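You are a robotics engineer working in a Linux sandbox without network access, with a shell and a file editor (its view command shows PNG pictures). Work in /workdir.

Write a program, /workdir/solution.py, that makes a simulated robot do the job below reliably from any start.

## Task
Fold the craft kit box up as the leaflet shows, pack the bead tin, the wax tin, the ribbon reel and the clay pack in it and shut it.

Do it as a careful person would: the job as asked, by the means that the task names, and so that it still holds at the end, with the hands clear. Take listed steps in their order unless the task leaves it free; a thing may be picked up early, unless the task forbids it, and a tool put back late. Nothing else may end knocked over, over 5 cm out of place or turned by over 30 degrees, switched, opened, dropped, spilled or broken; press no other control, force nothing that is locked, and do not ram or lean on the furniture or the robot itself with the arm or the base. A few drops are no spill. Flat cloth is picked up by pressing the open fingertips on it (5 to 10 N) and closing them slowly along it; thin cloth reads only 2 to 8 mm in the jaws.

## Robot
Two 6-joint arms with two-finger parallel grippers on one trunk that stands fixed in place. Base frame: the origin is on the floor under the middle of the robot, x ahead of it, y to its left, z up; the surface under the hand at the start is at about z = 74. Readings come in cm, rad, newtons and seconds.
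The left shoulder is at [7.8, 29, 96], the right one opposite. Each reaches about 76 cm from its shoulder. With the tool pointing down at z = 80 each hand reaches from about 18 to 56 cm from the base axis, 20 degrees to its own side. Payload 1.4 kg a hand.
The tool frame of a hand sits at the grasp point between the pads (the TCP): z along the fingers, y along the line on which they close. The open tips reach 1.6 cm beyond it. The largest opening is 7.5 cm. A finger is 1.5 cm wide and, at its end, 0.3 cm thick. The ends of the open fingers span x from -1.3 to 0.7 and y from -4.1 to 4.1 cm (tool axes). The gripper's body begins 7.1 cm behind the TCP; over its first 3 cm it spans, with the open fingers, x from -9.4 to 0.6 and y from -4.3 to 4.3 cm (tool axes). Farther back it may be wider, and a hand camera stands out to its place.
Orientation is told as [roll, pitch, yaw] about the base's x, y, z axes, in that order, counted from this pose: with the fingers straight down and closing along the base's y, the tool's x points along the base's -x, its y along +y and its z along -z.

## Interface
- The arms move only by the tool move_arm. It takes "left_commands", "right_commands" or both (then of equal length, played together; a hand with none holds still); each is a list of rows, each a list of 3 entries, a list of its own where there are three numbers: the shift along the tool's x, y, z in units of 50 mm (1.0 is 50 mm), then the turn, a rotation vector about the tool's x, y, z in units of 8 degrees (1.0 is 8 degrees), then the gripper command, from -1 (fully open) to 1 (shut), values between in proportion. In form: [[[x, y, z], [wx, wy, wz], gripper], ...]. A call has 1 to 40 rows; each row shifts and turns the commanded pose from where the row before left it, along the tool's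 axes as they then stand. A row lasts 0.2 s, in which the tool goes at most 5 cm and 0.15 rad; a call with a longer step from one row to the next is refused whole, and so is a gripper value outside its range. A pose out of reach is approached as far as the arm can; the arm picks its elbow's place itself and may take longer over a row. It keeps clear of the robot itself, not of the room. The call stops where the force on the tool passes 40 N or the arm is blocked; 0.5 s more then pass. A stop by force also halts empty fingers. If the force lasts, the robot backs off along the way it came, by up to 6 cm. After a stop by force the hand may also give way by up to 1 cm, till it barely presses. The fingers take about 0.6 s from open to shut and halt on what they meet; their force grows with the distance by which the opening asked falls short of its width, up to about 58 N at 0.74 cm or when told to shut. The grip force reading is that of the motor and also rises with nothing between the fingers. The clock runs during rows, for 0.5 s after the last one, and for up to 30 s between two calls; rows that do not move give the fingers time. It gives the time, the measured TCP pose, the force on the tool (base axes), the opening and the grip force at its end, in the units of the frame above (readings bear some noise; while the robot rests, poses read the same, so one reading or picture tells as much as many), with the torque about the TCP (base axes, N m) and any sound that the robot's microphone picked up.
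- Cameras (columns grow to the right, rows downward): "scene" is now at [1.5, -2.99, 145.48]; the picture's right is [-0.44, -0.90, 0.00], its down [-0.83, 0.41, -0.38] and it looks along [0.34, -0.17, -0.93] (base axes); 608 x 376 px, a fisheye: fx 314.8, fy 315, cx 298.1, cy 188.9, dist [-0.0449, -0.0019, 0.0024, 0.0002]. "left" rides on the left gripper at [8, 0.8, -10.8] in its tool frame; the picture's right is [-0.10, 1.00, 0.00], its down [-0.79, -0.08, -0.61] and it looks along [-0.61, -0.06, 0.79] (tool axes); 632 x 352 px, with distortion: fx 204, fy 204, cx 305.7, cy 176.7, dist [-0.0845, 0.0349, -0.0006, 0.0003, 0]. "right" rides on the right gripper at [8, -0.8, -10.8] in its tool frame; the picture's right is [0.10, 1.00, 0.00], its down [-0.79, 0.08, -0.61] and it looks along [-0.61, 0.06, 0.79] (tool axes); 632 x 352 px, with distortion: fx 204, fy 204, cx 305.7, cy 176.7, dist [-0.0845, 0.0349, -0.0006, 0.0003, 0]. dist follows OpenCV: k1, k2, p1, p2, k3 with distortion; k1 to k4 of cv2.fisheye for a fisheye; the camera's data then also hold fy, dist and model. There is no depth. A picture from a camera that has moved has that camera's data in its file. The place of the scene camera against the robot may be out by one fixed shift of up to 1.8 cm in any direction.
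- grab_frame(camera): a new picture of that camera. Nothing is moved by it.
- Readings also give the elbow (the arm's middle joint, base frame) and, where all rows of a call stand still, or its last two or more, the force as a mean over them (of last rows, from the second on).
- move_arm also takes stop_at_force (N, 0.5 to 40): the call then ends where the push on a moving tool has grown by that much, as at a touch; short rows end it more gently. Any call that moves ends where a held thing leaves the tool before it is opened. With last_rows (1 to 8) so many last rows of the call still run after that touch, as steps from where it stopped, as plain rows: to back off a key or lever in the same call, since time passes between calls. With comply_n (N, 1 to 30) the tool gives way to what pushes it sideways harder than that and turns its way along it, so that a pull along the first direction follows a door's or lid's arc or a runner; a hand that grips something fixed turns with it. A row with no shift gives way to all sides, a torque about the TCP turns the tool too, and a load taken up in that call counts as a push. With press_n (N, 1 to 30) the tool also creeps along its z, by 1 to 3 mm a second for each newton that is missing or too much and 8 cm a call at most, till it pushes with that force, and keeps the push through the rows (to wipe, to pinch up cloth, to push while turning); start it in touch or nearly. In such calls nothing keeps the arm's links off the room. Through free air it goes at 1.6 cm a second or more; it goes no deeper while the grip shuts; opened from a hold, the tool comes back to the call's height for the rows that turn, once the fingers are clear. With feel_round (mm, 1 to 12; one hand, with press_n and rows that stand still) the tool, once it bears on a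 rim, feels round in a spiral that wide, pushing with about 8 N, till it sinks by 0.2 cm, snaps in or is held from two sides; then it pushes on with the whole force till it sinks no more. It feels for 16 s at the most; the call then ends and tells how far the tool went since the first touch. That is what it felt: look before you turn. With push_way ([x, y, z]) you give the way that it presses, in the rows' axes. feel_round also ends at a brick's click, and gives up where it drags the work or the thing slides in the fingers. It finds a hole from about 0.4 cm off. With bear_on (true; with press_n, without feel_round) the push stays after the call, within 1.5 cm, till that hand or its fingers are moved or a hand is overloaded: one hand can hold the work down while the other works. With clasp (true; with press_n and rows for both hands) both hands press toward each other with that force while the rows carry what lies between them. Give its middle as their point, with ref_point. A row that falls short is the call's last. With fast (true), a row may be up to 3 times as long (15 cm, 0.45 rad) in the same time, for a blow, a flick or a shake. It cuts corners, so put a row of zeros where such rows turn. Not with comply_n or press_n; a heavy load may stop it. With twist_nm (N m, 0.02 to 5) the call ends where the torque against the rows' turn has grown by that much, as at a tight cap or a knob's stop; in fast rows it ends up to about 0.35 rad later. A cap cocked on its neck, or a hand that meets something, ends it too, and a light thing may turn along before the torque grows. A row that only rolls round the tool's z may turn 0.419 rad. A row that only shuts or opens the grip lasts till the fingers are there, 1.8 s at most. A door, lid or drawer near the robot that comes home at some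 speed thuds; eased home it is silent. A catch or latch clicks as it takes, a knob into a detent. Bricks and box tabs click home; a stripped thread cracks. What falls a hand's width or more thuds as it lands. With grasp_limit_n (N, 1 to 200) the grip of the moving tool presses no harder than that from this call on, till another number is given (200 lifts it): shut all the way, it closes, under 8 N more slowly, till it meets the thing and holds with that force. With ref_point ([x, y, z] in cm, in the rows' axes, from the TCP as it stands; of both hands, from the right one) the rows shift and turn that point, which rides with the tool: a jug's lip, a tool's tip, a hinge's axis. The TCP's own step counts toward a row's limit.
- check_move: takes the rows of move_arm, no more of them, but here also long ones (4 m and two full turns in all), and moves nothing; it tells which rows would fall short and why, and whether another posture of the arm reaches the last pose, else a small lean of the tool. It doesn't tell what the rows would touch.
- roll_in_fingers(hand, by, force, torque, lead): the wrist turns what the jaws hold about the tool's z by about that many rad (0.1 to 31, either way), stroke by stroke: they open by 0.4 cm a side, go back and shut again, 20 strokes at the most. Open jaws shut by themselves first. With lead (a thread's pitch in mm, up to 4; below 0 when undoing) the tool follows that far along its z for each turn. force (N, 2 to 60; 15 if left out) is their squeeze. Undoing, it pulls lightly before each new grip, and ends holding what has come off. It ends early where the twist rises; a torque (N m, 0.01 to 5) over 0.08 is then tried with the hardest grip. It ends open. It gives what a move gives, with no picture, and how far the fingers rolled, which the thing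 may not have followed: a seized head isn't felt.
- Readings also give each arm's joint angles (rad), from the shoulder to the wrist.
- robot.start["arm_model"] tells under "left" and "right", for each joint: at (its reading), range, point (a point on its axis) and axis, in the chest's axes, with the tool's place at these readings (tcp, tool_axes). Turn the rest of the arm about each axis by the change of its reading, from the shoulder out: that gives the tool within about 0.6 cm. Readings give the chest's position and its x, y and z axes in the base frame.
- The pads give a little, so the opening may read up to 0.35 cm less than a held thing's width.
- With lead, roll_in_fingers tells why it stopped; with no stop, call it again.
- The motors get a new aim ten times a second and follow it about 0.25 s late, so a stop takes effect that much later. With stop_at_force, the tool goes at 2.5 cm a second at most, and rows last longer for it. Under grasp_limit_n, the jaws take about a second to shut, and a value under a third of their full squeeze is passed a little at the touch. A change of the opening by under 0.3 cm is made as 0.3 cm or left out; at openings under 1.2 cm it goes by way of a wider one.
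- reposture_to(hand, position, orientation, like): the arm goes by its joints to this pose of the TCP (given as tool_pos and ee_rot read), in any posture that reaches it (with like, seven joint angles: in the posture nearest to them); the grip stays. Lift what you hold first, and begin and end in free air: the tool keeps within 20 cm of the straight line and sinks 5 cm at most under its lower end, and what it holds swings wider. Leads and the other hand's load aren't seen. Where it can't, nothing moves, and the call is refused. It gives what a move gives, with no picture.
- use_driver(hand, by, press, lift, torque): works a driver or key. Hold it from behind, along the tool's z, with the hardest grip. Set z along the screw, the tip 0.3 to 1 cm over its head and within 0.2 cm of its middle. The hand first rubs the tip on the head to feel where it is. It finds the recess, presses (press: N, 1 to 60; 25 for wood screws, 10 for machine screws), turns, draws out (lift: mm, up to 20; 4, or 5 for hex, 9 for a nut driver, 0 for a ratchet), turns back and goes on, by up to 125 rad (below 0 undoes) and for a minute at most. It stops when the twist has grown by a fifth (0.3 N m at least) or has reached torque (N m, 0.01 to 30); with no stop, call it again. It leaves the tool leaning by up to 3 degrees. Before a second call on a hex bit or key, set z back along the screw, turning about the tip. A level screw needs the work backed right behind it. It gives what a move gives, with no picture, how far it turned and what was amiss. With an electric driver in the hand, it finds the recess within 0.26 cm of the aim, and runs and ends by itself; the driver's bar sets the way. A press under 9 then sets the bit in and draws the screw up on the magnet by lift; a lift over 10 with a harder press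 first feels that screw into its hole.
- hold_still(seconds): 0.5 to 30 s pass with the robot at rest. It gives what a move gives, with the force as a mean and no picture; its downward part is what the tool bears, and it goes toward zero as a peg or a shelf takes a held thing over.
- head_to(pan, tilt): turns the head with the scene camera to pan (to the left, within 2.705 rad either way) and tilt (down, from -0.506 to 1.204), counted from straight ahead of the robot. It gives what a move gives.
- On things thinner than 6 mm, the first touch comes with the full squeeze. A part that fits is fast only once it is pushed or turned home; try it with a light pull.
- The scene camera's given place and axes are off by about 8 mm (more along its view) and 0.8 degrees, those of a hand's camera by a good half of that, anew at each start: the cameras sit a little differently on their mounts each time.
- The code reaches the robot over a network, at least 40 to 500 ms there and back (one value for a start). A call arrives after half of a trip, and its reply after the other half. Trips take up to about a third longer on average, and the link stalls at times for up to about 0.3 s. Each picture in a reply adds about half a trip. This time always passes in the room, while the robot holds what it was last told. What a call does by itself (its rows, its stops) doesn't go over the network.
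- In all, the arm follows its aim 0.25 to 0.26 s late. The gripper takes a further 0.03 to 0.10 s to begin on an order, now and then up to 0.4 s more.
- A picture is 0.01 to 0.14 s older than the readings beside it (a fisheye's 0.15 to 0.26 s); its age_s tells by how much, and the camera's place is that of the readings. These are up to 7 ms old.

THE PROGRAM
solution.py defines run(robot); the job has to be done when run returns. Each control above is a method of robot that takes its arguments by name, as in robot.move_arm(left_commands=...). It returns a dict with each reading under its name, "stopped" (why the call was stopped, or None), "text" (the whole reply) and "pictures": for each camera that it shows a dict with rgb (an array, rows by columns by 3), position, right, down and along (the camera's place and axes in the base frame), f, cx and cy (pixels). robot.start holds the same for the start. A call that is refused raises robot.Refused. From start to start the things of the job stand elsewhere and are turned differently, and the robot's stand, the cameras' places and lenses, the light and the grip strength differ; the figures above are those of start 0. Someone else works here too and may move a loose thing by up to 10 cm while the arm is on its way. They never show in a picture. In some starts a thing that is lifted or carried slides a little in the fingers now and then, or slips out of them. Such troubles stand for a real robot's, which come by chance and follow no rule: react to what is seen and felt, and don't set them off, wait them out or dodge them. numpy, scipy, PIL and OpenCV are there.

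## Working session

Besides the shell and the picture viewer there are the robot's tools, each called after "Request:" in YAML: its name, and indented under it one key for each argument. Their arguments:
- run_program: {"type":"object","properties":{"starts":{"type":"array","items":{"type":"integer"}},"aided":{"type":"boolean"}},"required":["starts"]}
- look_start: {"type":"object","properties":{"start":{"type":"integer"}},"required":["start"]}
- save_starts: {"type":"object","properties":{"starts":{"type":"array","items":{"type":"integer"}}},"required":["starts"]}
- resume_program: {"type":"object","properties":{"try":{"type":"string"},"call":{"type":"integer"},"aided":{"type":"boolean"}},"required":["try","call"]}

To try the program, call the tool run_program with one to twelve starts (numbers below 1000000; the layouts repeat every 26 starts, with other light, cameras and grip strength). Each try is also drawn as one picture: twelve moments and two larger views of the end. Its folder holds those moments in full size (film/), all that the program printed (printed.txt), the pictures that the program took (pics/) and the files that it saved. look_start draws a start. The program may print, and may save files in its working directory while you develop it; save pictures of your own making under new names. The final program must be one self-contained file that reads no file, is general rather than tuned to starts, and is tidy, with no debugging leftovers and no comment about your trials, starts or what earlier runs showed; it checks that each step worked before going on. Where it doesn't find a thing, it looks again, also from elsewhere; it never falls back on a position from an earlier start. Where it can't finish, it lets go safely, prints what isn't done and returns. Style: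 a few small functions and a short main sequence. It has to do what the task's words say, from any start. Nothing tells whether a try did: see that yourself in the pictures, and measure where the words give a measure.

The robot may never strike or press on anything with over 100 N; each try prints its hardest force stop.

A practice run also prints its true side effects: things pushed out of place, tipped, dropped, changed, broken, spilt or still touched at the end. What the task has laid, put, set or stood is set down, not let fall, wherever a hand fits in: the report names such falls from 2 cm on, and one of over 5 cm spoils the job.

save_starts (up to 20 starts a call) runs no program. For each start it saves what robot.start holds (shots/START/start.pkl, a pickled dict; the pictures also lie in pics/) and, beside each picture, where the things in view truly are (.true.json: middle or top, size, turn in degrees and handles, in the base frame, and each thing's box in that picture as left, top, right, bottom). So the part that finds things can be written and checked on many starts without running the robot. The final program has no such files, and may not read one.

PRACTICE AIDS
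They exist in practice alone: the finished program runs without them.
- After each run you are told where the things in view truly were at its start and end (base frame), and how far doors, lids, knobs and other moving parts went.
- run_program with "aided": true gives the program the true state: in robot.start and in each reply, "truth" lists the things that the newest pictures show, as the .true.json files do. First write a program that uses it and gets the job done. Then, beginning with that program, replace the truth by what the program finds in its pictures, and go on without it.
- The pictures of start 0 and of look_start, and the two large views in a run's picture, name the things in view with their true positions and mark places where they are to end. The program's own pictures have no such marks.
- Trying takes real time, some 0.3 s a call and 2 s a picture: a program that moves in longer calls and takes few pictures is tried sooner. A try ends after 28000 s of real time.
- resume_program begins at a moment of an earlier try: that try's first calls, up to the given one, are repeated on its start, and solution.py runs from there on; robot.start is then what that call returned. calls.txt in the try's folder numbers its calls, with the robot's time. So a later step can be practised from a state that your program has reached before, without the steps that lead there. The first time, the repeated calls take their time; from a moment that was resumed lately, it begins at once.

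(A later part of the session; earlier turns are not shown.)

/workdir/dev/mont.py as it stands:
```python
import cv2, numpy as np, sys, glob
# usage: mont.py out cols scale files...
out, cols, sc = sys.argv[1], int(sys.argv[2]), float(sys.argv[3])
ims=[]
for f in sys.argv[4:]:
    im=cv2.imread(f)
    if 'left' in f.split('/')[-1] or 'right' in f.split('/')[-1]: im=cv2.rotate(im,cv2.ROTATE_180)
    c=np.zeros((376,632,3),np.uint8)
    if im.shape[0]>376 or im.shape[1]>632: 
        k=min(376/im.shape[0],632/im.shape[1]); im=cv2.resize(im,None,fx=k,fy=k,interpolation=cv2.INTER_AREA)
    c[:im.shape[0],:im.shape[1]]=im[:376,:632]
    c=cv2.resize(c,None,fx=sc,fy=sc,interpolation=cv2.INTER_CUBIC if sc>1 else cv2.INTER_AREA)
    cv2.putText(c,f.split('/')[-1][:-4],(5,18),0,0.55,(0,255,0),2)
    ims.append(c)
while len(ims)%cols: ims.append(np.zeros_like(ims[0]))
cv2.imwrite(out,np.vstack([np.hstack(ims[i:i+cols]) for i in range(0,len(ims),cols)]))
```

```bash
cd /workdir; cat dev/p5_5pack.py
```

```text
# ---------------------------------------------------------------- packing

# A supply's colour beside the tray's grey (logs of red, green and blue), how far down its flank has that colour,
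# its length and width, and the grip that it bears.
Supply = namedtuple('Supply', 'name colour flank length width grip')
SUPPLIES = [Supply('bead tin', (0.6, 0.6, 0.6), 0, 4.8, 4.8, 12), Supply('wax tin', (0.5, 0.32, -0.24), 1.6, 4.2, 4.2, 12),
            Supply('ribbon reel', (0.45, -0.18, 0), 0, 4.6, 4.6, 10), Supply('clay pack', (0.5, 0.07, -0.27), 1.6, 5.6, 3.8, 5)]
SLOTS = [(3.7, 3.25), (3.7, -3.25), (-2.0, 3.25), (-2.0, -3.25)]
CELL = 0.2


def grid(half):
    return np.dstack(np.meshgrid(*[np.arange(-half, half + CELL / 2, CELL)] * 2, 0)[:3])


def stencil(supply, yaw, slant):
    """Weights that add up the supply's top and flank, as seen at this slant, and take off a band round them."""
    u, v, _ = np.moveaxis(np.abs([(grid(6) + depth * slant) @ turn(2, yaw) for depth in np.linspace(0, supply.flank, 3)]), -1, 0)
    out = np.hypot(u, v) - supply.width / 2 if supply.length == supply.width else np.maximum(u - supply.length / 2, v - supply.width / 2)
    inside, band = out.min(0) < -0.1, np.abs(out.min(0) - 0.5) < 0.5
    return (inside / inside.sum() - band / band.sum()).astype(np.float32)


def tray_grey(view, tray, box):
    """The log of the commonest hue on the tray's floor, if enough of that is seen."""
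    floor = put(tray, np.array(list(product(range(-9, 10), range(-9, 10), [TABLE + 0.4]))))[None]
    colours = np.log(view.sample(floor, view.rgb)[view.sample(floor, view.unhidden(box.rim())) > 0.9] + 10)
    alike = np.linalg.norm(np.diff(colours)[:, None] - np.diff(colours), axis=-1) < 0.08
    return np.median(colours[alike[alike.sum(1).argmax()]], 0) if len(colours) > 80 else None


def likeness(colours, grey, supply):
    """How near colours are to a supply's hue, or to what glaring light makes of it; a white one has to be bright."""
    shades = np.log(colours + 10) - grey
    plain, glaring = shades - supply.colour, shades - np.minimum(np.add(supply.colour, 0.2), np.log(258) - grey)
    off = np.minimum(np.linalg.norm(np.diff(plain), axis=-1), np.hypot(np.linalg.norm(np.diff(glaring), axis=-1), glaring.mean(-1)))
    bright = 1 if np.ptp(supply.colour) else np.clip(2 * shades.mean(-1) + 0.1, 0, 2)
    return (np.clip(0.32 - off, 0, 0.22) * bright).astype(np.float32)


def find_supply(view, grey, supply, near, span, hiding):
    """How clearly a supply shows near a place, and a frame that lies where and as it does."""
    points, far = grid(span + 4) + vec(near.x, near.y, TABLE + 2.2), np.linalg.norm(grid(span + 4), axis=-1) / span
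    like = likeness(view.sample(points, cv2.GaussianBlur(view.rgb, (0, 0), 0.7)), grey, supply)
    for operation, size in ((cv2.MORPH_CLOSE, 9), (cv2.MORPH_TOPHAT, 37)):
        like = cv2.morphologyEx(like, operation, cv2.getStructuringElement(cv2.MORPH_ELLIPSE, (size, size)))
    like = np.minimum(like, 0.22) * view.sample(points, view.unhidden(*hiding, margin=-0.3))
    yaws = range(0, 180 if supply.length > supply.width else 1, 10)
    slant = np.clip((near.origin - view.eye) / (view.eye[2] - TABLE - 1.3), -1.3, 1.3) * (1, 1, 0)
    scores = np.array([cv2.filter2D(like, -1, stencil(supply, yaw, slant)) for yaw in yaws]) * (far < 1) * (1 - 0.15 * far)
    turned, *cell = np.unravel_index(scores.argmax(), scores.shape)
    return scores.max(), Box(*points[tuple(cell)][:2], yaws[turned])


def beside(points, spots):
    """How far points are from supplies that lie at these spots."""
    return np.min([np.maximum(np.hypot(points[..., 0] - spot.x, points[..., 1] - spot.y) - 2.5, points[..., 2] - TABLE - 2.2)
                   for spot in [Box(0, 999, 0), *spots]], 0)


def in_the_way(supply, spot, free):
    """How far a supply in the box reaches under the tuck or a wing, or into a free slot."""
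    size = vec(supply.length, supply.width, 0)
    depth, breadth, _ = np.abs(turn(2, spot.yaw * (supply.length > supply.width))) @ size / 2
    return max(depth - spot.x - 5.75, breadth + abs(spot.y) - 7.3, *(4.5 - np.hypot(spot.x - u, spot.y - v) for u, v in free))


def apart_on_table(rim, points):
    return np.linalg.norm((rim[..., None, :] - points)[..., :2], axis=-1).min((-1, -2))


def astride(u, v, z, pitch, heading, width, push=0):
    """Jaws round a supply that lies at u, v, their ends so far over its ground."""
    x = np.interp(pitch, (-30, 0, 45), (-1.3, -0.5, 0.7))
    low = max((corner - x) * np.sin(np.radians(pitch)) for corner in (-1.3, 0.7))
    return Box(0, 0, 0).way(vec(u, v, z + low + 0.35), pose(pitch, heading=heading), width, (0, 0, -push), vec(x, 0, 1.6))


def pickings(supply, avoid, gap):
    """From a place with a good view down to a supply, with jaws that are open by this gap beyond it, and up again."""
    options, oblong = [], supply.length > supply.width
    for heading, (pitch, short) in product(range(0, 360, 15), [*product((-25, -12, 0, 10, 20, 30, 38, 45), [0]), *[(45, 1)] * oblong]):
        askew, endwise = oblong * abs((heading + 45) % 90 - 45), oblong and 45 < heading % 180 < 135
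        if askew + short <= 15 * (not endwise):
            back, size = -turn(2, heading)[:2, 0], supply.length if endwise else supply.width
            ways = [astride(*max(pitch - 20, 0) / 4 * back, 8 + max(pitch, 0) / 10, min(pitch, 32), heading, OPEN)]
            ways += [astride(*(short + z * max(pitch, 0) / 130) * back, z, pitch, heading, min(size + gap + askew / 15, OPEN), push)
                     for z, push in ((4, 0), (0, 2), (4, 0))]
            options.append((abs(pitch - 10) / 4 + askew + 12 * endwise + 15 * short, ways, (pitch, size)))
    return Moves(options, avoid, tray=False)


def layings(box, supply, pick, free, taken):
    """From the box's middle down to a free slot, and up again; the hand is pitched much as it was when it took the supply."""
    (held, size), options = pick.notes, []
    headings = [a for a in range(0, 360, 15) if supply.length == supply.width or abs((a + 45) % 90 - 45) <= 15]
    for slot, heading, pitch in product(free, headings, held + np.arange(-24, 17, 8)):
        steps = (0.4, 4.2, 0, 0), (1, 3.6, 0, 0), (1, 0, 0, 1.5), (1, 0, size + 1, 0), (1, 8, size + 1, 0)
        askew = (supply.length > supply.width) * (heading % 90 > 0)
        depth = supply.length if (heading % 180 in (0, 15, 165)) == (size == supply.width) else supply.width
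        front = slot[0] < 0
        cost = abs(pitch - held) ** 2 / 30 + 8 * askew + 5 * ((supply.width > 4.5) == front) + (3 + 12 * front) * (depth > 5)
        options.append((cost, [astride(*share * vec(*slot), z, pitch, heading, width, push) for share, z, width, push in steps],
                        (*slot, 90 * (depth == supply.width))))
    return Moves(options, lambda balls: np.minimum(box.distance(balls, WALLS), beside(balls, taken)), sides=(pick.arm.side,))


def from_shoulder(point):
    return np.hypot(point[0] - 6, abs(point[1]) - 30)


def rim_beyond(view, face):
    """How much farther than was thought the yellow table gives way to the tray's near rim; the tray lies as this frame does."""
    reach = np.arange(-4, 4.5, 0.1)
    points = face.world(np.array(list(product(reach - 10.4, (-0.5, 0, 0.5), [0.3])))).reshape(-1, 3, 3)
    hue = np.log(view.sample(points, view.rgb) + 25).mean(1) @ (1, 0, -1)
    drop = hue[:-6] - hue[6:]
    return reach[drop.argmax() + 3] * (drop.max() > 0.1)


def tray_strokes(far):
    """Fingers at the middle of the tray's near rim move it by this much: shut ones draw it from inside, open ones push it from outside."""
    sense = np.sign(far)
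    rim, width, poses = (-11.4, 5, product((4, 12, 20), [0])) if far > 0 else (-9.8, 0, product((15, 25, 35), (-20, 0, 20)))
    steps = [(-1, 9, 0, 0), (-2 * sense, 3, 0, 0), (-2 * sense, 0, 0, 2.5), (0, 0, 1.5, 2), (far, 0, 3, 2), (far - sense, 1, 0, 0), (far - sense, 6, 0, 0)]
    return Moves([(pitch / 4 + abs(heading) / 10, [astride(rim + u, 0, z, pitch, heading, width)._replace(force=vec(sense * drive, 0, -weight))
                                                   for u, z, drive, weight in steps], None) for pitch, heading in poses], tray=False)


class Packer:
    """Takes the supplies into the box one by one; the spots of those that are packed are kept in the box's axes."""

    def __init__(self, job):
        self.job, self.rig, self.greys, self.tries = job, job.rig, {}, Counter()
        self.loose, self.packed, self.shift = dict.fromkeys(SUPPLIES, Box(*job.room.tray)), {}, np.zeros(3)

    def spot(self, supply):
        box, inner = self.job.box, self.packed.get(supply)
        return Box(*box.world((inner.x, inner.y, 0))[:2], box.yaw + inner.yaw) if inner else self.loose[supply]

    def note(self, supply, spot, packed):
        """Files a supply as packed or as loose."""
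        (self.loose if packed else self.packed).pop(supply, None)
        (self.packed if packed else self.loose)[supply] = spot

    def sighted(self, view, supply, span):
        """Looks for a supply round where it was, within this span if it is loose; tells whether it is there."""
        box, loose = self.job.box, supply in self.loose
        if (grey := tray_grey(view, self.job.room.tray, box)) is not None:
            self.greys[view.camera] = grey
        if (grey := self.greys.get(view.camera, self.greys.get('scene'))) is None:
            return False
        walls = [box.world([box.on(panel, *corner) for corner in PANELS[panel][3]]) for panel in WALLS]
        score, spot = find_supply(view, grey, supply, self.spot(supply), span if loose else 4.5, walls * loose)
        if score > 0.075:
            u, v, _ = box.local(spot.origin)
            packed = max(abs(u), abs(v)) < 7
            self.note(supply, Box(u, v, spot.yaw - box.yaw) if packed else spot, packed)
        return score > 0.075

    def seek(self):
        """Sees where the box and the supplies are; one that has been missed is looked for farther afield."""
        self.job.park(*self.rig.arms)
        self.job.sight.expect(place=0.5)
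        self.job.sight.update([scene := self.job.sight.view('scene')])
        self.track_tray(scene)
        for supply in SUPPLIES:
            self.sighted(scene, supply, min(12 + 7 * self.tries['look', supply], 33))

    def slots(self):
        """The slots of the packed supplies, and those that are free."""
        order = min(permutations(SLOTS), key=lambda order: sum((spot.x - u) ** 2 + (spot.y - v) ** 2 for spot, (u, v) in zip(self.packed.values(), order)))
        return dict(zip(self.packed, order)), order[len(self.packed):]

    def picks(self, supply):
        """The good plans for taking a supply, one for each arm and pitch, the cheapest first."""
        spot, box = self.spot(supply), self.job.box
        others = [self.spot(other) for other in SUPPLIES if other is not supply]
        world = lambda balls: spot.world(balls - TABLE * Z)
        moves = pickings(supply, lambda balls: np.minimum(box.distance(world(balls), WALLS), beside(world(balls), others)), OPEN if supply in self.loose else 2)
        plans = sorted((plan.crowded() for arm in self.rig.arms for plan in moves.plans(arm, [spot], self.job.room, 40)), key=lambda plan: plan.cost)
        return [plan for i, plan in enumerate(plans)
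                if plan.cost < plans[0].cost + 20 and not any(other.arm is plan.arm and other.notes == plan.notes for other in plans[:i])]

    def plan_carry(self, supply, picks):
        """The pick that goes best with laying the supply into the box, and the plan for that."""
        box, shape = self.job.box, self.job.box.moved()
        lays = [layings(shape, supply, pick, self.slots()[1], self.packed.values()) for pick in picks]
        costs = [pick.cost + min(lay.best([pick.arm], [box], self.job.room).cost, 30 + max(20 - pick.notes[0], 0)) for pick, lay in zip(picks, lays)]
        spread = shape.folded(front=0, back=0, **dict.fromkeys(SIDES.values(), 0))
        return picks[np.argmin(costs)], *self.job.arrange(lays[np.argmin(costs)], shapes=[spread], toll=self.lid_in_the_way, content=20)

    def lid_in_the_way(self, places):
        """The cost of having to carry the supplies high over the open lid."""
        x, y, _ = np.moveaxis(self.job.room.tray - places, -1, 0)
        return np.interp(np.cos(np.arctan2(y, x) - np.radians(places[..., 2])), (0.4, 0.7), (0, 28))

    def track_tray(self, scene):
        """Sees where the tray is, and how far that is from where it stood at first."""
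        job, first = self.job, self.job.first_view.correct(self.job.sight.errors[CAMERAS['scene']])
        start, now = (find_tray(view, around(place, 9, 36)) for view, place in ((first, job.room.tray - self.shift), (scene, job.room.tray)))
        if start is not None and now is not None:
            job.room.tray, self.shift = now, (now - start) * (1, 1, 0)

    def tray_face(self, cost):
        """The tray's frame, turned by quarters so that its first axis points the way that costs least."""
        return min((Box(*self.job.room.tray + angle * Z) for angle in range(0, 360, 90)), key=lambda face: cost(face.R[:, 0]))

    def move_tray(self, face, far):
        """Moves the tray by so much along this frame's first axis, once the box is out of the way."""
        job, way = self.job, face.R[:, 0]
        plan = tray_strokes(far).best(self.rig.arms, [face], job.room)
        if plan.cost < 150:
            zone = face.world(np.vstack([square(7, 0), np.outer((-12, -19, -26), (1, 0, 0))]))
            job.arrange(toll=lambda places: 15 * np.maximum(6 - apart_on_table(rims(job.box, places), zone), 0))
            job.park(*self.rig.arms)
            job.travel(plan.arm, plan.at(face)[0]._replace(width=OPEN))
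            x, y, _ = face.origin + rim_beyond(job.sight.view(plan.arm.name), face) * way
            plan.arm.go(*plan.at(Box(x, y, face.yaw)), step=0.8)
            job.room.tray, self.shift = job.room.tray + far * way, self.shift + far * way

    def draw_tray(self, spot):
        """Draws the tray a little nearer, to bring this spot within reach."""
        self.tries['draw'] += 1
        self.move_tray(self.tray_face(lambda way: from_shoulder(spot.origin - 5 * way)), -2.2 - 0.2 * self.tries['draw'])

    def return_tray(self):
        self.tries['return'] += 1
        face = self.tray_face(lambda way: self.shift @ way)
        self.move_tray(face, -self.shift @ face.R[:, 0] - 1)

    def pick_up(self, supply, plan):
        """Looks from close by and takes a supply; gives the ways that led to it, or None if it lies elsewhere."""
        arm, before = plan.arm, self.spot(supply)
        self.job.make_way(plan)
        self.job.posture = arm, arm.solve(plan.at(before)[0])
        self.job.travel(arm, plan.at(before)[0])
        if not self.sighted(self.job.sight.view(arm.name), supply, 11):
            self.tries['look', supply] += 1
            if self.tries['look', supply] % 3:
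                raise Halted(f'the {supply.name} is not seen')
        spot = self.spot(supply)
        turned = (supply.length > supply.width) * ((spot.yaw - before.yaw + 90) % 180 - 90)
        if abs(turned) > 30 or np.linalg.norm(spot.origin - before.origin) > 3:
            return None
        _, *ways = plan.at(Box(spot.x, spot.y, before.yaw + turned))
        arm.go(ways[0], step=1.3)
        if arm.descend(ways[1]) > 1.4 or not self.holds(arm, supply, plan.notes[1]):
            self.job.let_go(arm)
            raise Halted(f'the {supply.name} is missed')
        return ways

    def holds(self, arm, supply, size):
        arm.grip(0, supply.grip, still=4)
        return abs(arm.width() - size) < 0.8

    def release(self, arm, supply, spot):
        """Opens just enough, rises, and looks at what is left in the box."""
        opened = arm.way._replace(width=arm.width() + 1, force=np.zeros(3))
        arm.go(opened, step=9, still=2)
        self.note(supply, spot, True)
        arm.go(lifted(opened, 8.5), step=1.5)
        self.sighted(self.job.sight.view(arm.name), supply, 0)

    def lay_down(self, supply, plan, size, source):
        """Sets a supply down in its slot, farther out if it comes to lie on a neighbour; if it cannot get there, it is put back."""
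        arm = plan.arm
        for attempt in range(3):
            with suppress(Halted):
                arm.go(lifted(source[2]._replace(width=0) if attempt == 0 else arm.way, 4), step=1.3)
                self.job.approach(plan, laden=True)
                x, y, _ = self.job.box.world(np.sign(plan.notes) * (0.6, 0.9, 0) * min(attempt, 1))
                _, over, down, *_ = plan.at(self.job.box.moved(x, y, self.job.box.yaw))
                arm.go(over, step=1.3)
                if arm.descend(down) < 0.55 + 0.7 * attempt and arm.width() > size - 0.8:
                    return self.release(arm, supply, Box(*plan.notes))
            if not self.holds(arm, supply, size):
                self.note(supply, Box(*arm.point()[:2], 0), False)
                self.tries['look', supply] += 3
                raise Halted(f'the {supply.name} has slipped')
        self.job.travel(arm, source[0]._replace(width=0), laden=True)
        arm.go(source[1]._replace(width=0), source[1], source[2])
        self.job.blame()

    def fetch(self, supply):
        for _ in range(3):
            spot, picks = self.spot(supply), self.picks(supply)
            far = from_shoulder(spot.origin) > 61 and np.abs(within(self.job.room.tray, spot.origin)).max() < 10
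            if picks[0].cost > 35 and far and self.tries['draw'] < 7 and np.linalg.norm(self.shift) < 7:
                return self.draw_tray(spot)
            if picks[0].cost > 500:
                raise Failed(f'the {supply.name} is out of reach')
            pick, lay = self.plan_carry(supply, picks)
            if source := self.pick_up(supply, pick):
                return self.lay_down(supply, lay, pick.notes[1], source)

    def astray(self):
        """A packed supply that is in the way and within reach; each try at moving it makes a little more pass."""
        excess = {supply: in_the_way(supply, spot, self.slots()[1]) - 0.06 * self.tries['nudge', supply] ** 2 for supply, spot in self.packed.items()}
        return next((supply for supply in sorted(excess, key=excess.get, reverse=True) if excess[supply] > 0 and self.picks(supply)[0].cost < 90), None)

    def nudge(self, supply):
        """Takes a packed supply again and moves it to its slot, so low that it pushes its neighbours along."""
        slot, spot, plan = self.slots()[0][supply], self.packed[supply], self.picks(supply)[0]
        arm, shift = plan.arm, self.job.box.R @ vec(slot[0] - spot.x, slot[1] - spot.y, 0)
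        self.tries['nudge', supply] += 1
        if self.pick_up(supply, plan):
            goal = arm.point() + shift
            for _ in range(2):
                there = arm.way._replace(at=arm.way.at + (goal - arm.point()) * (1, 1, 0), force=np.zeros(3))
                arm.go(lifted(arm.way, there.at[2] - TABLE + 0.9), raised(there, 0.9), there, step=0.6)
            self.release(arm, supply, Box(*slot, spot.yaw))


def pack_supplies(job):
    packer = Packer(job)
    for _ in range(36):
        try:
            packer.seek()
            if supply := packer.astray():
                packer.nudge(supply)
            elif packer.loose:
                packer.fetch(min(packer.loose, key=lambda supply: packer.picks(supply)[0].cost - 4 * (supply.length - supply.width)))
            elif np.linalg.norm(packer.shift) > 3.3 and packer.tries['return'] < 5:
                packer.return_tray()
            else:
                break
        except Halted:
            job.blame()
            job.withdraw()
    if packer.loose:
        raise Failed(f"the {' and the '.join(supply.name for supply in packer.loose)} could not be packed")
    if np.linalg.norm(packer.shift) > 5:
        print('The tray could not be put back in its place.')
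    job.room.heap = 0.5
```

```bash
cd /workdir; for s in 92 66 150 46; do echo == $s; grep -E "TRAY|tray|room" runs/076_start$s/log.txt | cut -c1-110; done
```

```text
== 92
room [62.  -1.2 59.1] [15.4 58.  47.8] [34.9 7.7 y69] 
   tray 61.9,-1.2,59.1 shift -0.1,0.0 
  TRAY c11 -2.4 h329 l6 p25
   tray 60.1,-0.3,60.8 shift -2.1,1.0 true 60.1,-0.2 y58 age3
  TRAY c16 -2.6 h331 l6 p25
   tray 57.9,3.4,70.9 shift -3.7,4.7 true 58.4,3.2 y71 age3
  TRAY c30 +4.0 h341 l3 p12
   tray 61.9,1.9,70.3 shift 0.3,3.2 true 62.4,1.8 y70 age3
== 66
room [63.3 -0.1 59.6] [15.2 59.6 51.6] [34.9 7.7 y69] 
   tray 63.2,0.0,60.2 shift 0.0,0.1 
  TRAY c11 -2.4 h330 l6 p25
   tray 60.7,0.7,60.2 shift -1.9,0.9 true 60.3,-0.3 y59 age3
  TRAY c25 -2.6 h330 l6 p25
   tray 58.5,1.9,61.3 shift -4.2,2.1 true 58.1,0.9 y59 age3
  TRAY c39 -2.8 h331 l4 p15
   tray 56.5,3.4,59.6 shift -6.2,3.5 true 55.9,2.3 y60 age3
  TRAY c53 +6.2 h330 l3 p12
   tray 62.0,-0.0,59.6 shift -0.7,0.1 true 61.4,-1.1 y58 age3
== 150
room [66.6 -0.7 72.6] [20.2 56.9 29.7] [39.7 16.0 y59] 
   tray 66.6,-0.7,72.6 shift 0.0,0.0 
  TRAY c11 -2.4 h343 l9 p35
   tray 65.1,-0.3,72.6 shift -1.4,0.4 true 63.3,-0.4 y73 age3
  TRAY c25 -2.6 h343 l9 p35
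   tray 63.4,0.5,72.6 shift -3.1,1.2 true 61.6,0.1 y73 age3
  TRAY c30 -2.8 h343 l6 p25
   tray 60.8,0.8,73.1 shift -5.8,1.6 true 59.2,0.9 y73 age3
  TRAY c35 +5.0 h343 l6 p20
   tray 65.3,-0.5,72.0 shift -1.2,0.2 true 63.6,-0.8 y71 age3
== 46
room [65.6 -0.8 73.1] [19.4 56.6 34.7] [39.7 16.0 y59] 
   tray 65.5,-0.7,72.6 shift 0.0,0.0 
  TRAY c11 -2.4 h343 l9 p35
   tray 63.1,0.1,74.2 shift -2.3,0.9 true 62.5,-0.1 y73 age3
  TRAY c25 -2.6 h344 l6 p25
   tray 60.6,0.8,73.7 shift -4.7,1.6 true 60.1,0.6 y73 age3
  TRAY c39 -2.8 h344 l6 p25
   tray 58.3,1.6,73.1 shift -7.0,2.3 true 57.8,1.3 y74 age3
  TRAY c44 +6.4 h343 l5 p20
   tray 64.0,-1.0,71.4 shift -1.3,-0.2 true 63.5,-1.1 y72 age3
```

```bash
cd /workdir; cat dev/p[1-6]_*.py > solution.py; python3 -m py_compile solution.py && echo ok; wc solution.py; python3 -m pyflakes solution.py 2>&1 | head; grep -n "print(" solution.py; cp solution.py dev/final_077.py
```

```text
ok
  2058  14191 109354 solution.py
python3.13: No module named pyflakes
1909:        print('The tray could not be put back in its place.')
2056:        print(f'The job is not done: {trouble}; the steps after that were left out.')
```

```bash
cd /workdir; cat runs/076_start92/log.txt | cut -c1-140; cat runs/076_start92/moves.txt | sed -n 1,80p | cut -c1-220
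```

```text
room [62.  -1.2 59.1] [15.4 58.  47.8] [34.9 7.7 y69] 
   tray 61.9,-1.2,59.1 shift -0.1,0.0 
   cost ribbon reel 1048.6
  TRAY c11 -2.4 h329 l6 p25
    beyond -0.1
   tray 60.1,-0.3,60.8 shift -2.1,1.0 true 60.1,-0.2 y58 age3
   cost ribbon reel 1041.0
  TRAY c16 -2.6 h331 l6 p25
   slide l0 34,7,70 31,9,70 32,9,68
    beyond -0.7
   tray 57.9,3.4,70.9 shift -3.7,4.7 true 58.4,3.2 y71 age3
   cost ribbon reel 7.0
  TRAY c30 +4.0 h341 l3 p12
    beyond 0.0
   tray 61.9,1.9,70.3 shift 0.3,3.2 true 62.4,1.8 y70 age3
last [33.4 8.5 y68] 
end real 54
5 l rows 6 t5.3 at 28.8,28.0,98.0 miss -0.2,-0.0,-0.0 lead -0.6,0.1,0.2 2 deg want 0,0,0 F 1,0,0 w7.5/7.5 g0 [34.9 7.7 y69] 
7 r rows 6 t8.3 at 28.6,-27.8,98.0 miss -0.4,0.2,-0.0 lead -0.4,-0.6,0.1 1 deg want 0,0,0 F 1,-0,2 w7.5/7.5 g0 [34.9 7.7 y69] 
12 l rows 12 t16.1 at 52.4,4.1,83.2 miss -0.2,-0.2,-0.3 lead 0.6,-0.4,-0.1 1 deg want 0,0,0 F -2,2,-1 w7.5/7.5 g0 [34.9 7.7 y69] 
14 l rows 29 t23.2 at 52.0,4.5,80.0 miss -0.2,-0.1,-0.5 lead 0.4,-0.3,2.0 2 deg want 0,0,0 F -1,-0,-1 w0.0/0.0 g43 [34.9 7.7 y69] 
15 l rows 11 t26.2 at 28.8,28.0,98.1 miss -0.2,0.0,0.1 lead -0.6,0.2,0.0 1 deg want 0,0,0 F 2,-0,-0 w0.0/0.0 g44 [34.9 7.7 y69] 
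17 l rows 26 t33.7 at 33.9,4.8,81.9 miss 0.3,-0.3,-0.1 lead 0.3,-0.3,-0.2 1 deg want 0,0,0 F -1,1,0 w6.0/6.0 g0 [34.9 7.7 y69] 
19 l rows 6 t36.3 at 32.8,5.3,75.1 miss -0.3,0.3,-0.1 lead -0.1,0.2,-0.8 1 deg want 0,0,0 F -0,-1,1 w6.0/6.0 g0 [34.9 7.7 y69] 
20 l rows 3 t37.7 at 32.8,5.3,74.2 miss -0.3,0.2,-0.1 lead -1.3,0.9,-2.7 3 deg want 0,0,-9 F -2,1,12 w6.0/6.0 g0 [34.9 7.7 y69] 
21 l rows 9 t40.3 at 29.6,7.1,74.3 miss -0.5,0.4,-0.0 lead -3.5,2.5,-1.4 9 deg want -4,2,-9 F 6,-3,11 w6.0/6.0 g0 [32.8 9.0 y68] 
22 l rows 9 t43.1 at 30.4,6.6,80.3 miss 0.3,-0.0,-0.0 lead 0.0,-0.4,1.1 1 deg want 0,0,0 F -1,0,-1 w7.5/7.5 g0 [32.7 9.0 y68] 
25 l rows 26 t50.2 at 28.8,28.3,98.0 miss -0.2,0.3,0.0 lead 0.1,-0.0,0.8 2 deg want 0,0,0 F 1,1,-1 w7.5/7.5 g0 [32.7 9.0 y68] 
26 l rows 16 t54.3 at 50.6,5.2,83.6 miss -0.0,0.2,0.0 lead 0.6,-0.5,-0.4 1 deg want 0,0,0 F -2,1,-0 w7.5/7.5 g0 [32.7 9.0 y68] 
28 l rows 30 t61.6 at 49.3,5.8,80.1 miss -0.2,0.1,-0.5 lead 0.6,-0.3,1.9 2 deg want 0,0,0 F 0,-0,-0 w0.0/0.0 g44 [32.7 9.0 y68] 
29 l rows 11 t64.6 at 28.6,28.3,98.2 miss -0.4,0.3,0.2 lead -0.4,-0.0,-0.0 1 deg want 0,0,0 F 0,1,1 w0.0/0.0 g44 [32.7 9.0 y68] 
31 l rows 11 t69.0 at 45.9,7.3,83.4 miss -0.3,-0.2,-0.2 lead 0.8,-0.3,-0.3 1 deg want 0,0,0 F -1,0,-0 w7.5/7.5 g0 [32.7 9.0 y68] 
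33 l rows 30 t76.4 at 49.7,6.3,79.9 miss -0.2,0.2,-0.6 lead 0.6,-0.1,2.0 2 deg want 0,0,0 F -0,1,-0 w5.0/5.0 g0 [33.4 8.5 y68] 
34 l rows 12 t79.7 at 28.7,28.1,98.2 miss -0.3,0.1,0.2 lead -0.6,-0.0,-0.0 1 deg want 0,0,0 F 1,-0,0 w5.0/5.0 g0 [33.4 8.5 y68] 
```

```bash
cd /workdir; ls runs/076_start92 runs/076_start92/pics runs/076_start92/film | head -70; cat runs/076_start92/printed.txt | tail -20; grep -n "" runs/076_start92/calls.txt | sed -n 20,36p | cut -c1-200
```

```text
runs/076_start92:
calls.txt
film
film.png
log.txt
look000l.jpg
look000s.jpg
look001s.jpg
look002s.jpg
look003l.jpg
look004l.jpg
look004s.jpg
look005s.jpg
look006s.jpg
moves.txt
pics
printed.txt
shots.pkl
solution.py

runs/076_start92/film:
00_0s.png
01_2s.png
02_10s.png
03_12s.png
04_26s.png
05_34s.png
06_44s.png
07_50s.png
08_65s.png
09_76s.png
10_81s.png
11_81s.png

runs/076_start92/pics:
000_left.json
000_left.png
000_right.json
000_right.png
000_scene.json
000_scene.png
002_left.json
002_left.png
003_scene.json
003_scene.png
010_scene.json
010_scene.png
011_left.json
011_left.png
012_scene.json
012_scene.png
014_left.json
014_left.png
018_scene.json
018_scene.png
021_left.json
021_left.png
027_left.json
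027_left.png
028_scene.json
028_scene.png
032_left.json
032_left.png
036_scene.json
036_scene.png
038_left.json
038_left.png
042_scene.json
042_scene.png
043_scene.json
20:20 37.7 s move_arm
21:21 40.3 s move_arm
22:22 43.1 s move_arm
23:23 43.4 s grab_frame
24:24 43.8 s grab_frame
25:25 50.2 s move_arm
26:26 54.3 s move_arm
27:27 54.6 s grab_frame
28:28 61.6 s move_arm
29:29 64.6 s move_arm
30:30 64.9 s grab_frame
31:31 69.0 s move_arm
32:32 69.2 s grab_frame
33:33 76.4 s move_arm
34:34 79.7 s move_arm
35:35 80.0 s grab_frame
36:36 80.7 s grab_frame
```

```bash
cd /workdir; ls runs/076_start92/pics/*.png | wc -l; python3 dev/mont.py tmp/m.png 2 1.3 runs/076_start92/pics/018_scene.png runs/076_start92/pics/028_scene.png runs/076_start92/pics/032_left.png runs/076_start92/pics/036_scene.png runs/076_start92/film/07_50s.png runs/076_start92/film/08_65s.png
```

```text
18
```

View /workdir/tmp/m.png

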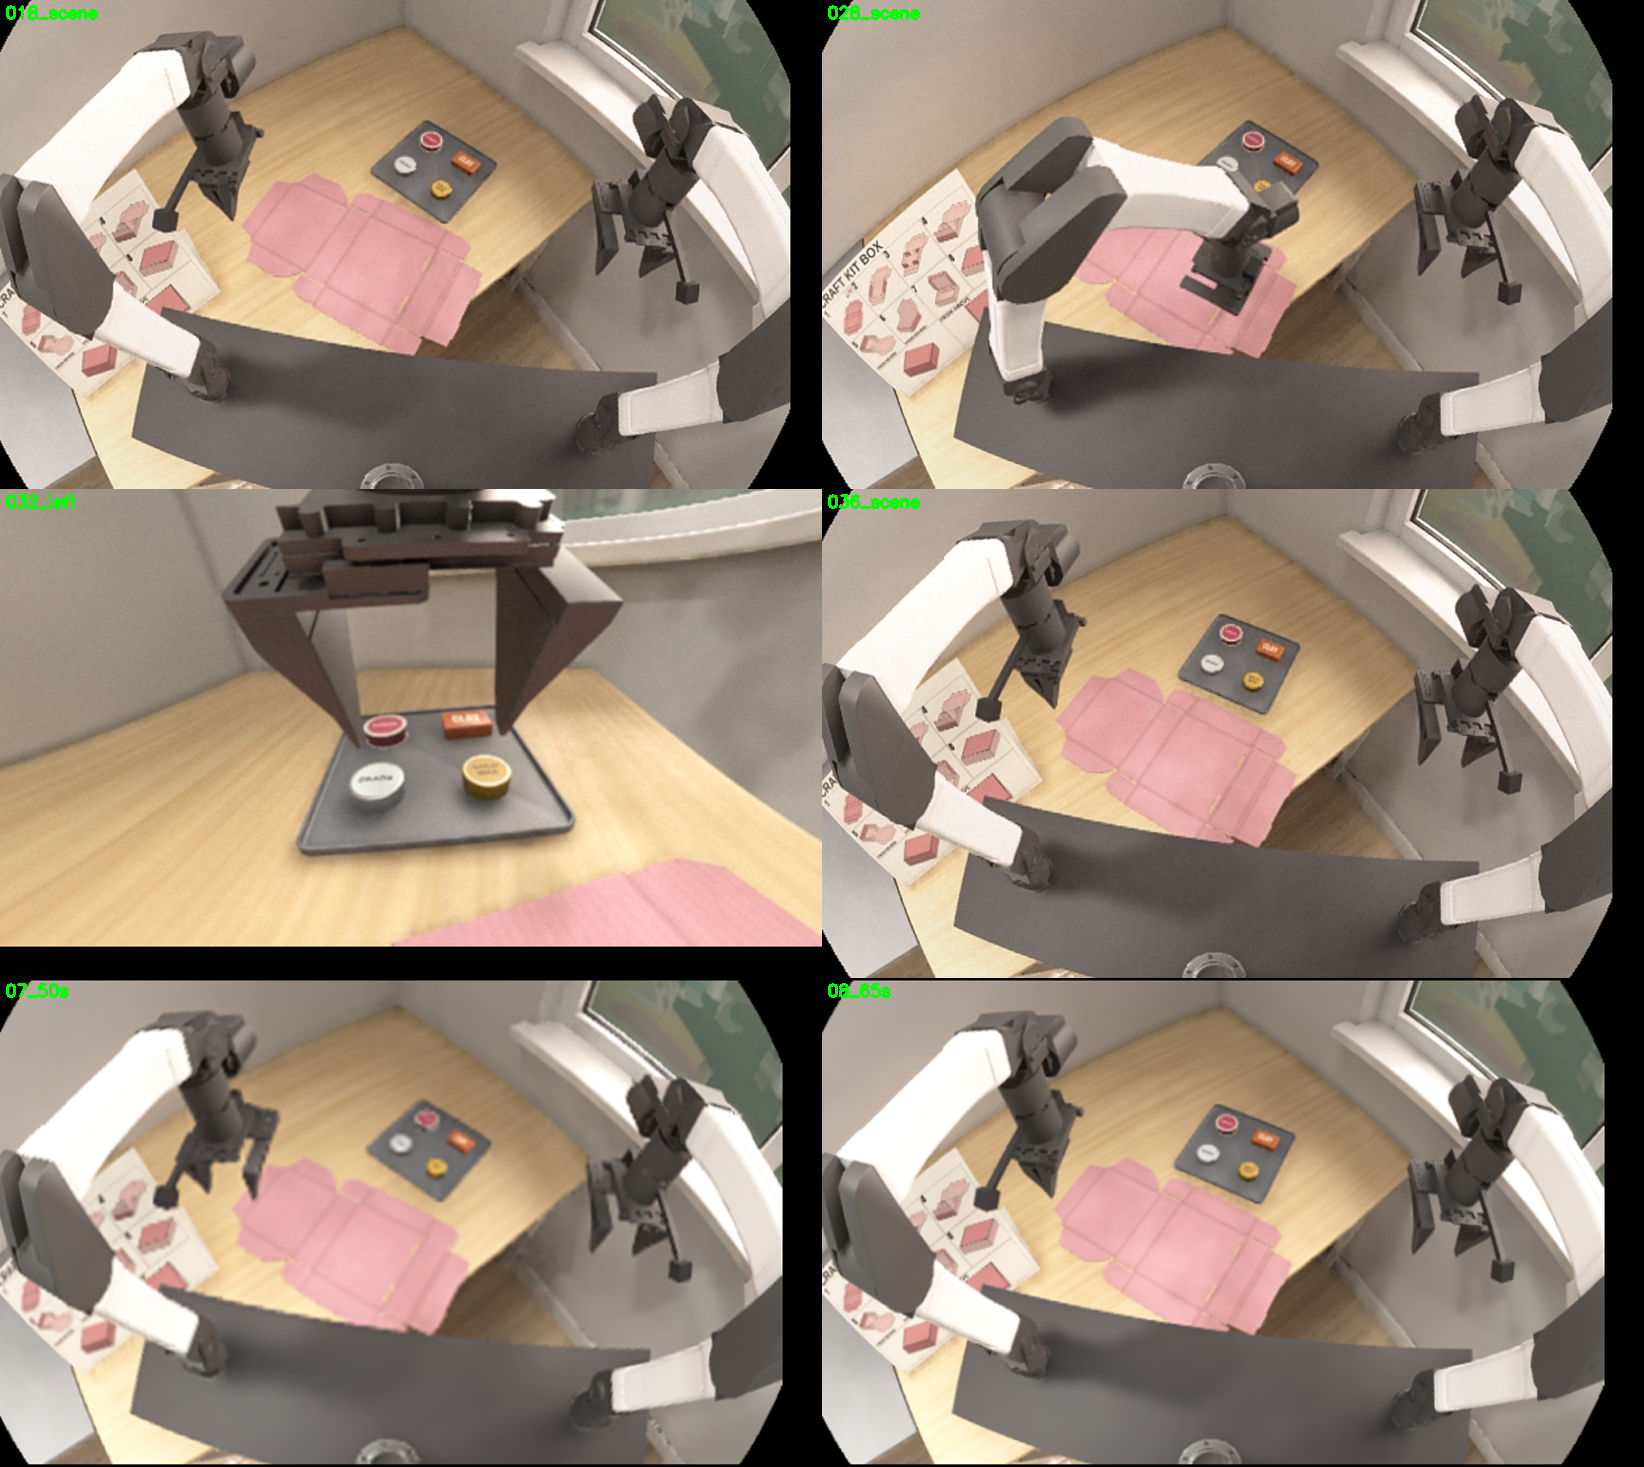

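```bash
cd /workdir; cat tmp/t3.py; python3 tmp/t3.py runs/075_start144 24 "(61.6,-1.9,58.5)"; ls runs | grep -E "start(14|40|66|92|118|144)$"
```

```text
import json,sys,glob,re,os
import numpy as np, cv2
src=''.join(open(f).read() for f in sorted(glob.glob('/workdir/dev/p[1-6]_*.py')))
exec(src)
from PIL import Image
def load(f):
    pic=json.load(open(f)); pic={k:(np.array(v) if isinstance(v,list) else v) for k,v in pic.items()}
    pic['rgb']=np.array(Image.open(f[:-5]+'.png').convert('RGB'))
    return View('scene',pic,np.tile(pic['position'],(6,1)),np.tile(np.eye(3),(2,1)),np.zeros((2*len(RADII),3))+[0,0,500])
if __name__=='__main__':
    run=sys.argv[1]; n=int(sys.argv[2]); place=np.array(eval(sys.argv[3]),float)
    fs=[f for f in sorted(glob.glob(run+'/pics/*_scene.json')) if not f.endswith('true.json')]
    for f in fs[2:4]+fs[-n:]:
        p=find_tray(load(f),around(place,9,36)); print(os.path.basename(f),None if p is None else p.round(1))
010_scene.json [61.8 -2.4 56.8]
021_scene.json [62.6 -3.1 59.1]
437_scene.json [61.8 -2.5 57.4]
444_scene.json [62.  -2.5 57.9]
456_scene.json [62.  -2.5 57.9]
467_scene.json [62.  -3.6 57.4]
469_scene.json [62.  -2.6 59.6]
470_scene.json [62.  -2.3 57.4]
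471_scene.json [62.  -2.4 57.4]
478_scene.json [61.8 -2.5 57.4]
495_scene.json [61.9 -2.4 57.4]
507_scene.json [61.8 -2.4 56.8]
524_scene.json [61.9 -2.5 57.9]
531_scene.json None
549_scene.json [61.8 -2.4 56.8]
556_scene.json [62.1 -2.4 54.6]
562_scene.json [59.2 -2.1 48.4]
567_scene.json [56.4 -3.6 51.2]
574_scene.json [57.5 -4.2 45.6]
592_scene.json [56.6 -3.3 48.9]
599_scene.json [56.8 -2.9 50.1]
610_scene.json [56.6 -3.6 51.2]
614_scene.json [56.8 -3.4 50.1]
619_scene.json [ 58.4 -10.2 100.1]
626_scene.json [57.  -3.4 47.8]
631_scene.json [57.5 -3.9 43.9]
051_start14
059_start14
060_start14
063_start14
065_start40
070_start66
071_start118
071_start92
073_start92
075_start144
076_start144
076_start66
076_start92
```

```bash
cd /workdir; sed -n 1,40p runs/076_start144/moves.txt | cut -c1-200; python3 tmp/t3.py runs/076_start144 8 "(61.6,-1.9,58.5)"
```

```text
5 l rows 7 t6.7 at 28.9,28.0,97.9 miss -0.1,-0.0,-0.1 lead -0.7,0.4,0.3 1 deg want 0,0,0 F 1,0,0 w7.5/7.5 g0 [34.9 7.7 y69] 
7 r rows 6 t10.0 at 28.7,-27.9,98.2 miss -0.3,0.1,0.2 lead -0.5,-0.5,-0.0 1 deg want 0,0,0 F 2,-0,1 w7.5/7.5 g0 [34.9 7.7 y69] 
12 l rows 12 t18.7 at 52.3,3.6,83.5 miss -0.1,-0.2,-0.0 lead 0.5,-0.4,-0.4 1 deg want 0,0,0 F -2,1,-0 w7.5/7.5 g0 [34.9 7.7 y69] 
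14 l rows 30 t26.5 at 51.9,3.8,80.0 miss -0.3,-0.1,-0.6 lead 0.5,-0.3,2.0 2 deg want 0,0,0 F 0,-0,-0 w0.0/0.0 g42 [34.9 7.7 y69] 
15 l rows 11 t29.6 at 28.6,27.9,98.3 miss -0.4,-0.1,0.3 lead -0.4,0.3,-0.1 1 deg want 0,0,0 F 2,-1,0 w0.0/0.0 g43 [34.9 7.7 y69] 
17 l rows 26 t37.4 at 33.5,4.7,82.2 miss 0.3,-0.3,0.2 lead 0.3,-0.3,-0.5 1 deg want 0,0,0 F -1,1,0 w6.0/6.0 g0 [34.9 7.7 y69] 
19 l rows 6 t40.3 at 32.7,5.2,74.9 miss -0.3,0.4,-0.3 lead -0.2,0.1,-0.7 1 deg want 0,0,0 F -1,-1,-0 w6.0/6.0 g0 [34.9 7.7 y69] 
20 l rows 3 t41.9 at 32.7,5.0,74.2 miss -0.3,0.3,-0.1 lead -1.4,0.9,-2.7 3 deg want 0,0,-9 F -2,0,11 w6.0/6.0 g0 [34.9 7.7 y69] 
21 l rows 10 t44.8 at 29.7,7.1,74.3 miss -0.4,0.4,0.0 lead -3.6,2.7,-1.4 9 deg want -4,2,-9 F 4,-2,9 w6.0/6.0 g0 [33.0 9.1 y68] 
22 l rows 9 t47.7 at 30.4,6.6,80.3 miss 0.3,-0.1,0.0 lead 0.1,-0.3,1.0 1 deg want 0,0,0 F -1,1,0 w7.5/7.5 g0 [33.0 9.1 y68] 
25 l rows 26 t55.5 at 28.9,28.3,98.2 miss -0.1,0.3,0.2 lead 0.0,-0.1,0.6 2 deg want 0,0,0 F 0,0,-0 w7.5/7.5 g0 [33.0 9.1 y68] 
26 l rows 16 t59.7 at 50.5,4.8,83.5 miss -0.2,-0.0,-0.1 lead 0.6,-0.6,-0.3 1 deg want 0,0,0 F -2,2,0 w7.5/7.5 g0 [33.0 9.1 y68] 
28 l rows 30 t67.3 at 49.5,5.3,80.1 miss -0.1,-0.2,-0.5 lead 0.4,-0.3,1.9 2 deg want 0,0,0 F 0,-0,-0 w0.0/0.0 g46 [33.0 9.1 y68] 
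29 l rows 11 t70.5 at 28.7,27.7,98.1 miss -0.3,-0.3,0.1 lead -0.5,0.6,0.0 1 deg want 0,0,0 F 1,-1,0 w0.0/0.0 g46 [33.0 9.1 y68] 
31 l rows 12 t75.4 at 48.0,6.1,83.3 miss -0.0,-0.4,-0.3 lead 0.5,0.0,-0.2 1 deg want 0,0,0 F -2,1,0 w7.5/7.5 g0 [33.0 9.1 y68] 
33 l rows 30 t83.1 at 46.7,7.1,80.0 miss -0.2,0.1,-0.5 lead 0.5,-0.3,1.8 2 deg want 0,0,0 F 0,1,-1 w0.0/0.0 g42 [32.3 9.3 y68] 
34 l rows 10 t86.0 at 28.7,28.0,97.9 miss -0.3,0.0,-0.1 lead -0.5,0.0,0.3 1 deg want 0,0,0 F 0,-1,1 w0.0/0.0 g43 [32.3 9.3 y68] 
36 l rows 11 t90.8 at 43.6,7.4,83.4 miss 0.0,-0.1,-0.1 lead 0.6,-0.3,-0.3 1 deg want 0,0,0 F -2,1,-0 w7.5/7.5 g0 [32.3 9.3 y68] 
38 l rows 34 t99.2 at 49.2,5.7,79.9 miss -0.0,0.1,-0.7 lead 0.4,-0.1,2.1 2 deg want 0,0,0 F 0,-1,-1 w5.0/5.0 g0 [32.6 8.9 y70] 
39 l rows 12 t102.6 at 28.5,28.0,98.2 miss -0.5,-0.0,0.2 lead -0.4,0.1,-0.0 1 deg want 0,0,0 F 1,0,1 w5.0/5.0 g0 [32.6 8.9 y70] 
010_scene.json [61.9 -2.3 57.4]
012_scene.json [61.9 -2.4 57.4]
028_scene.json [60.8 -1.8 57.9]
036_scene.json [58.7  2.2 68.6]
042_scene.json [55.9  3.3 69.8]
048_scene.json [62.   1.6 71.4]
049_scene.json [61.9  1.4 70.9]
050_scene.json [62.1  1.8 70.9]
051_scene.json [62.   1.4 70.9]
052_scene.json [62.   1.5 72. ]
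```

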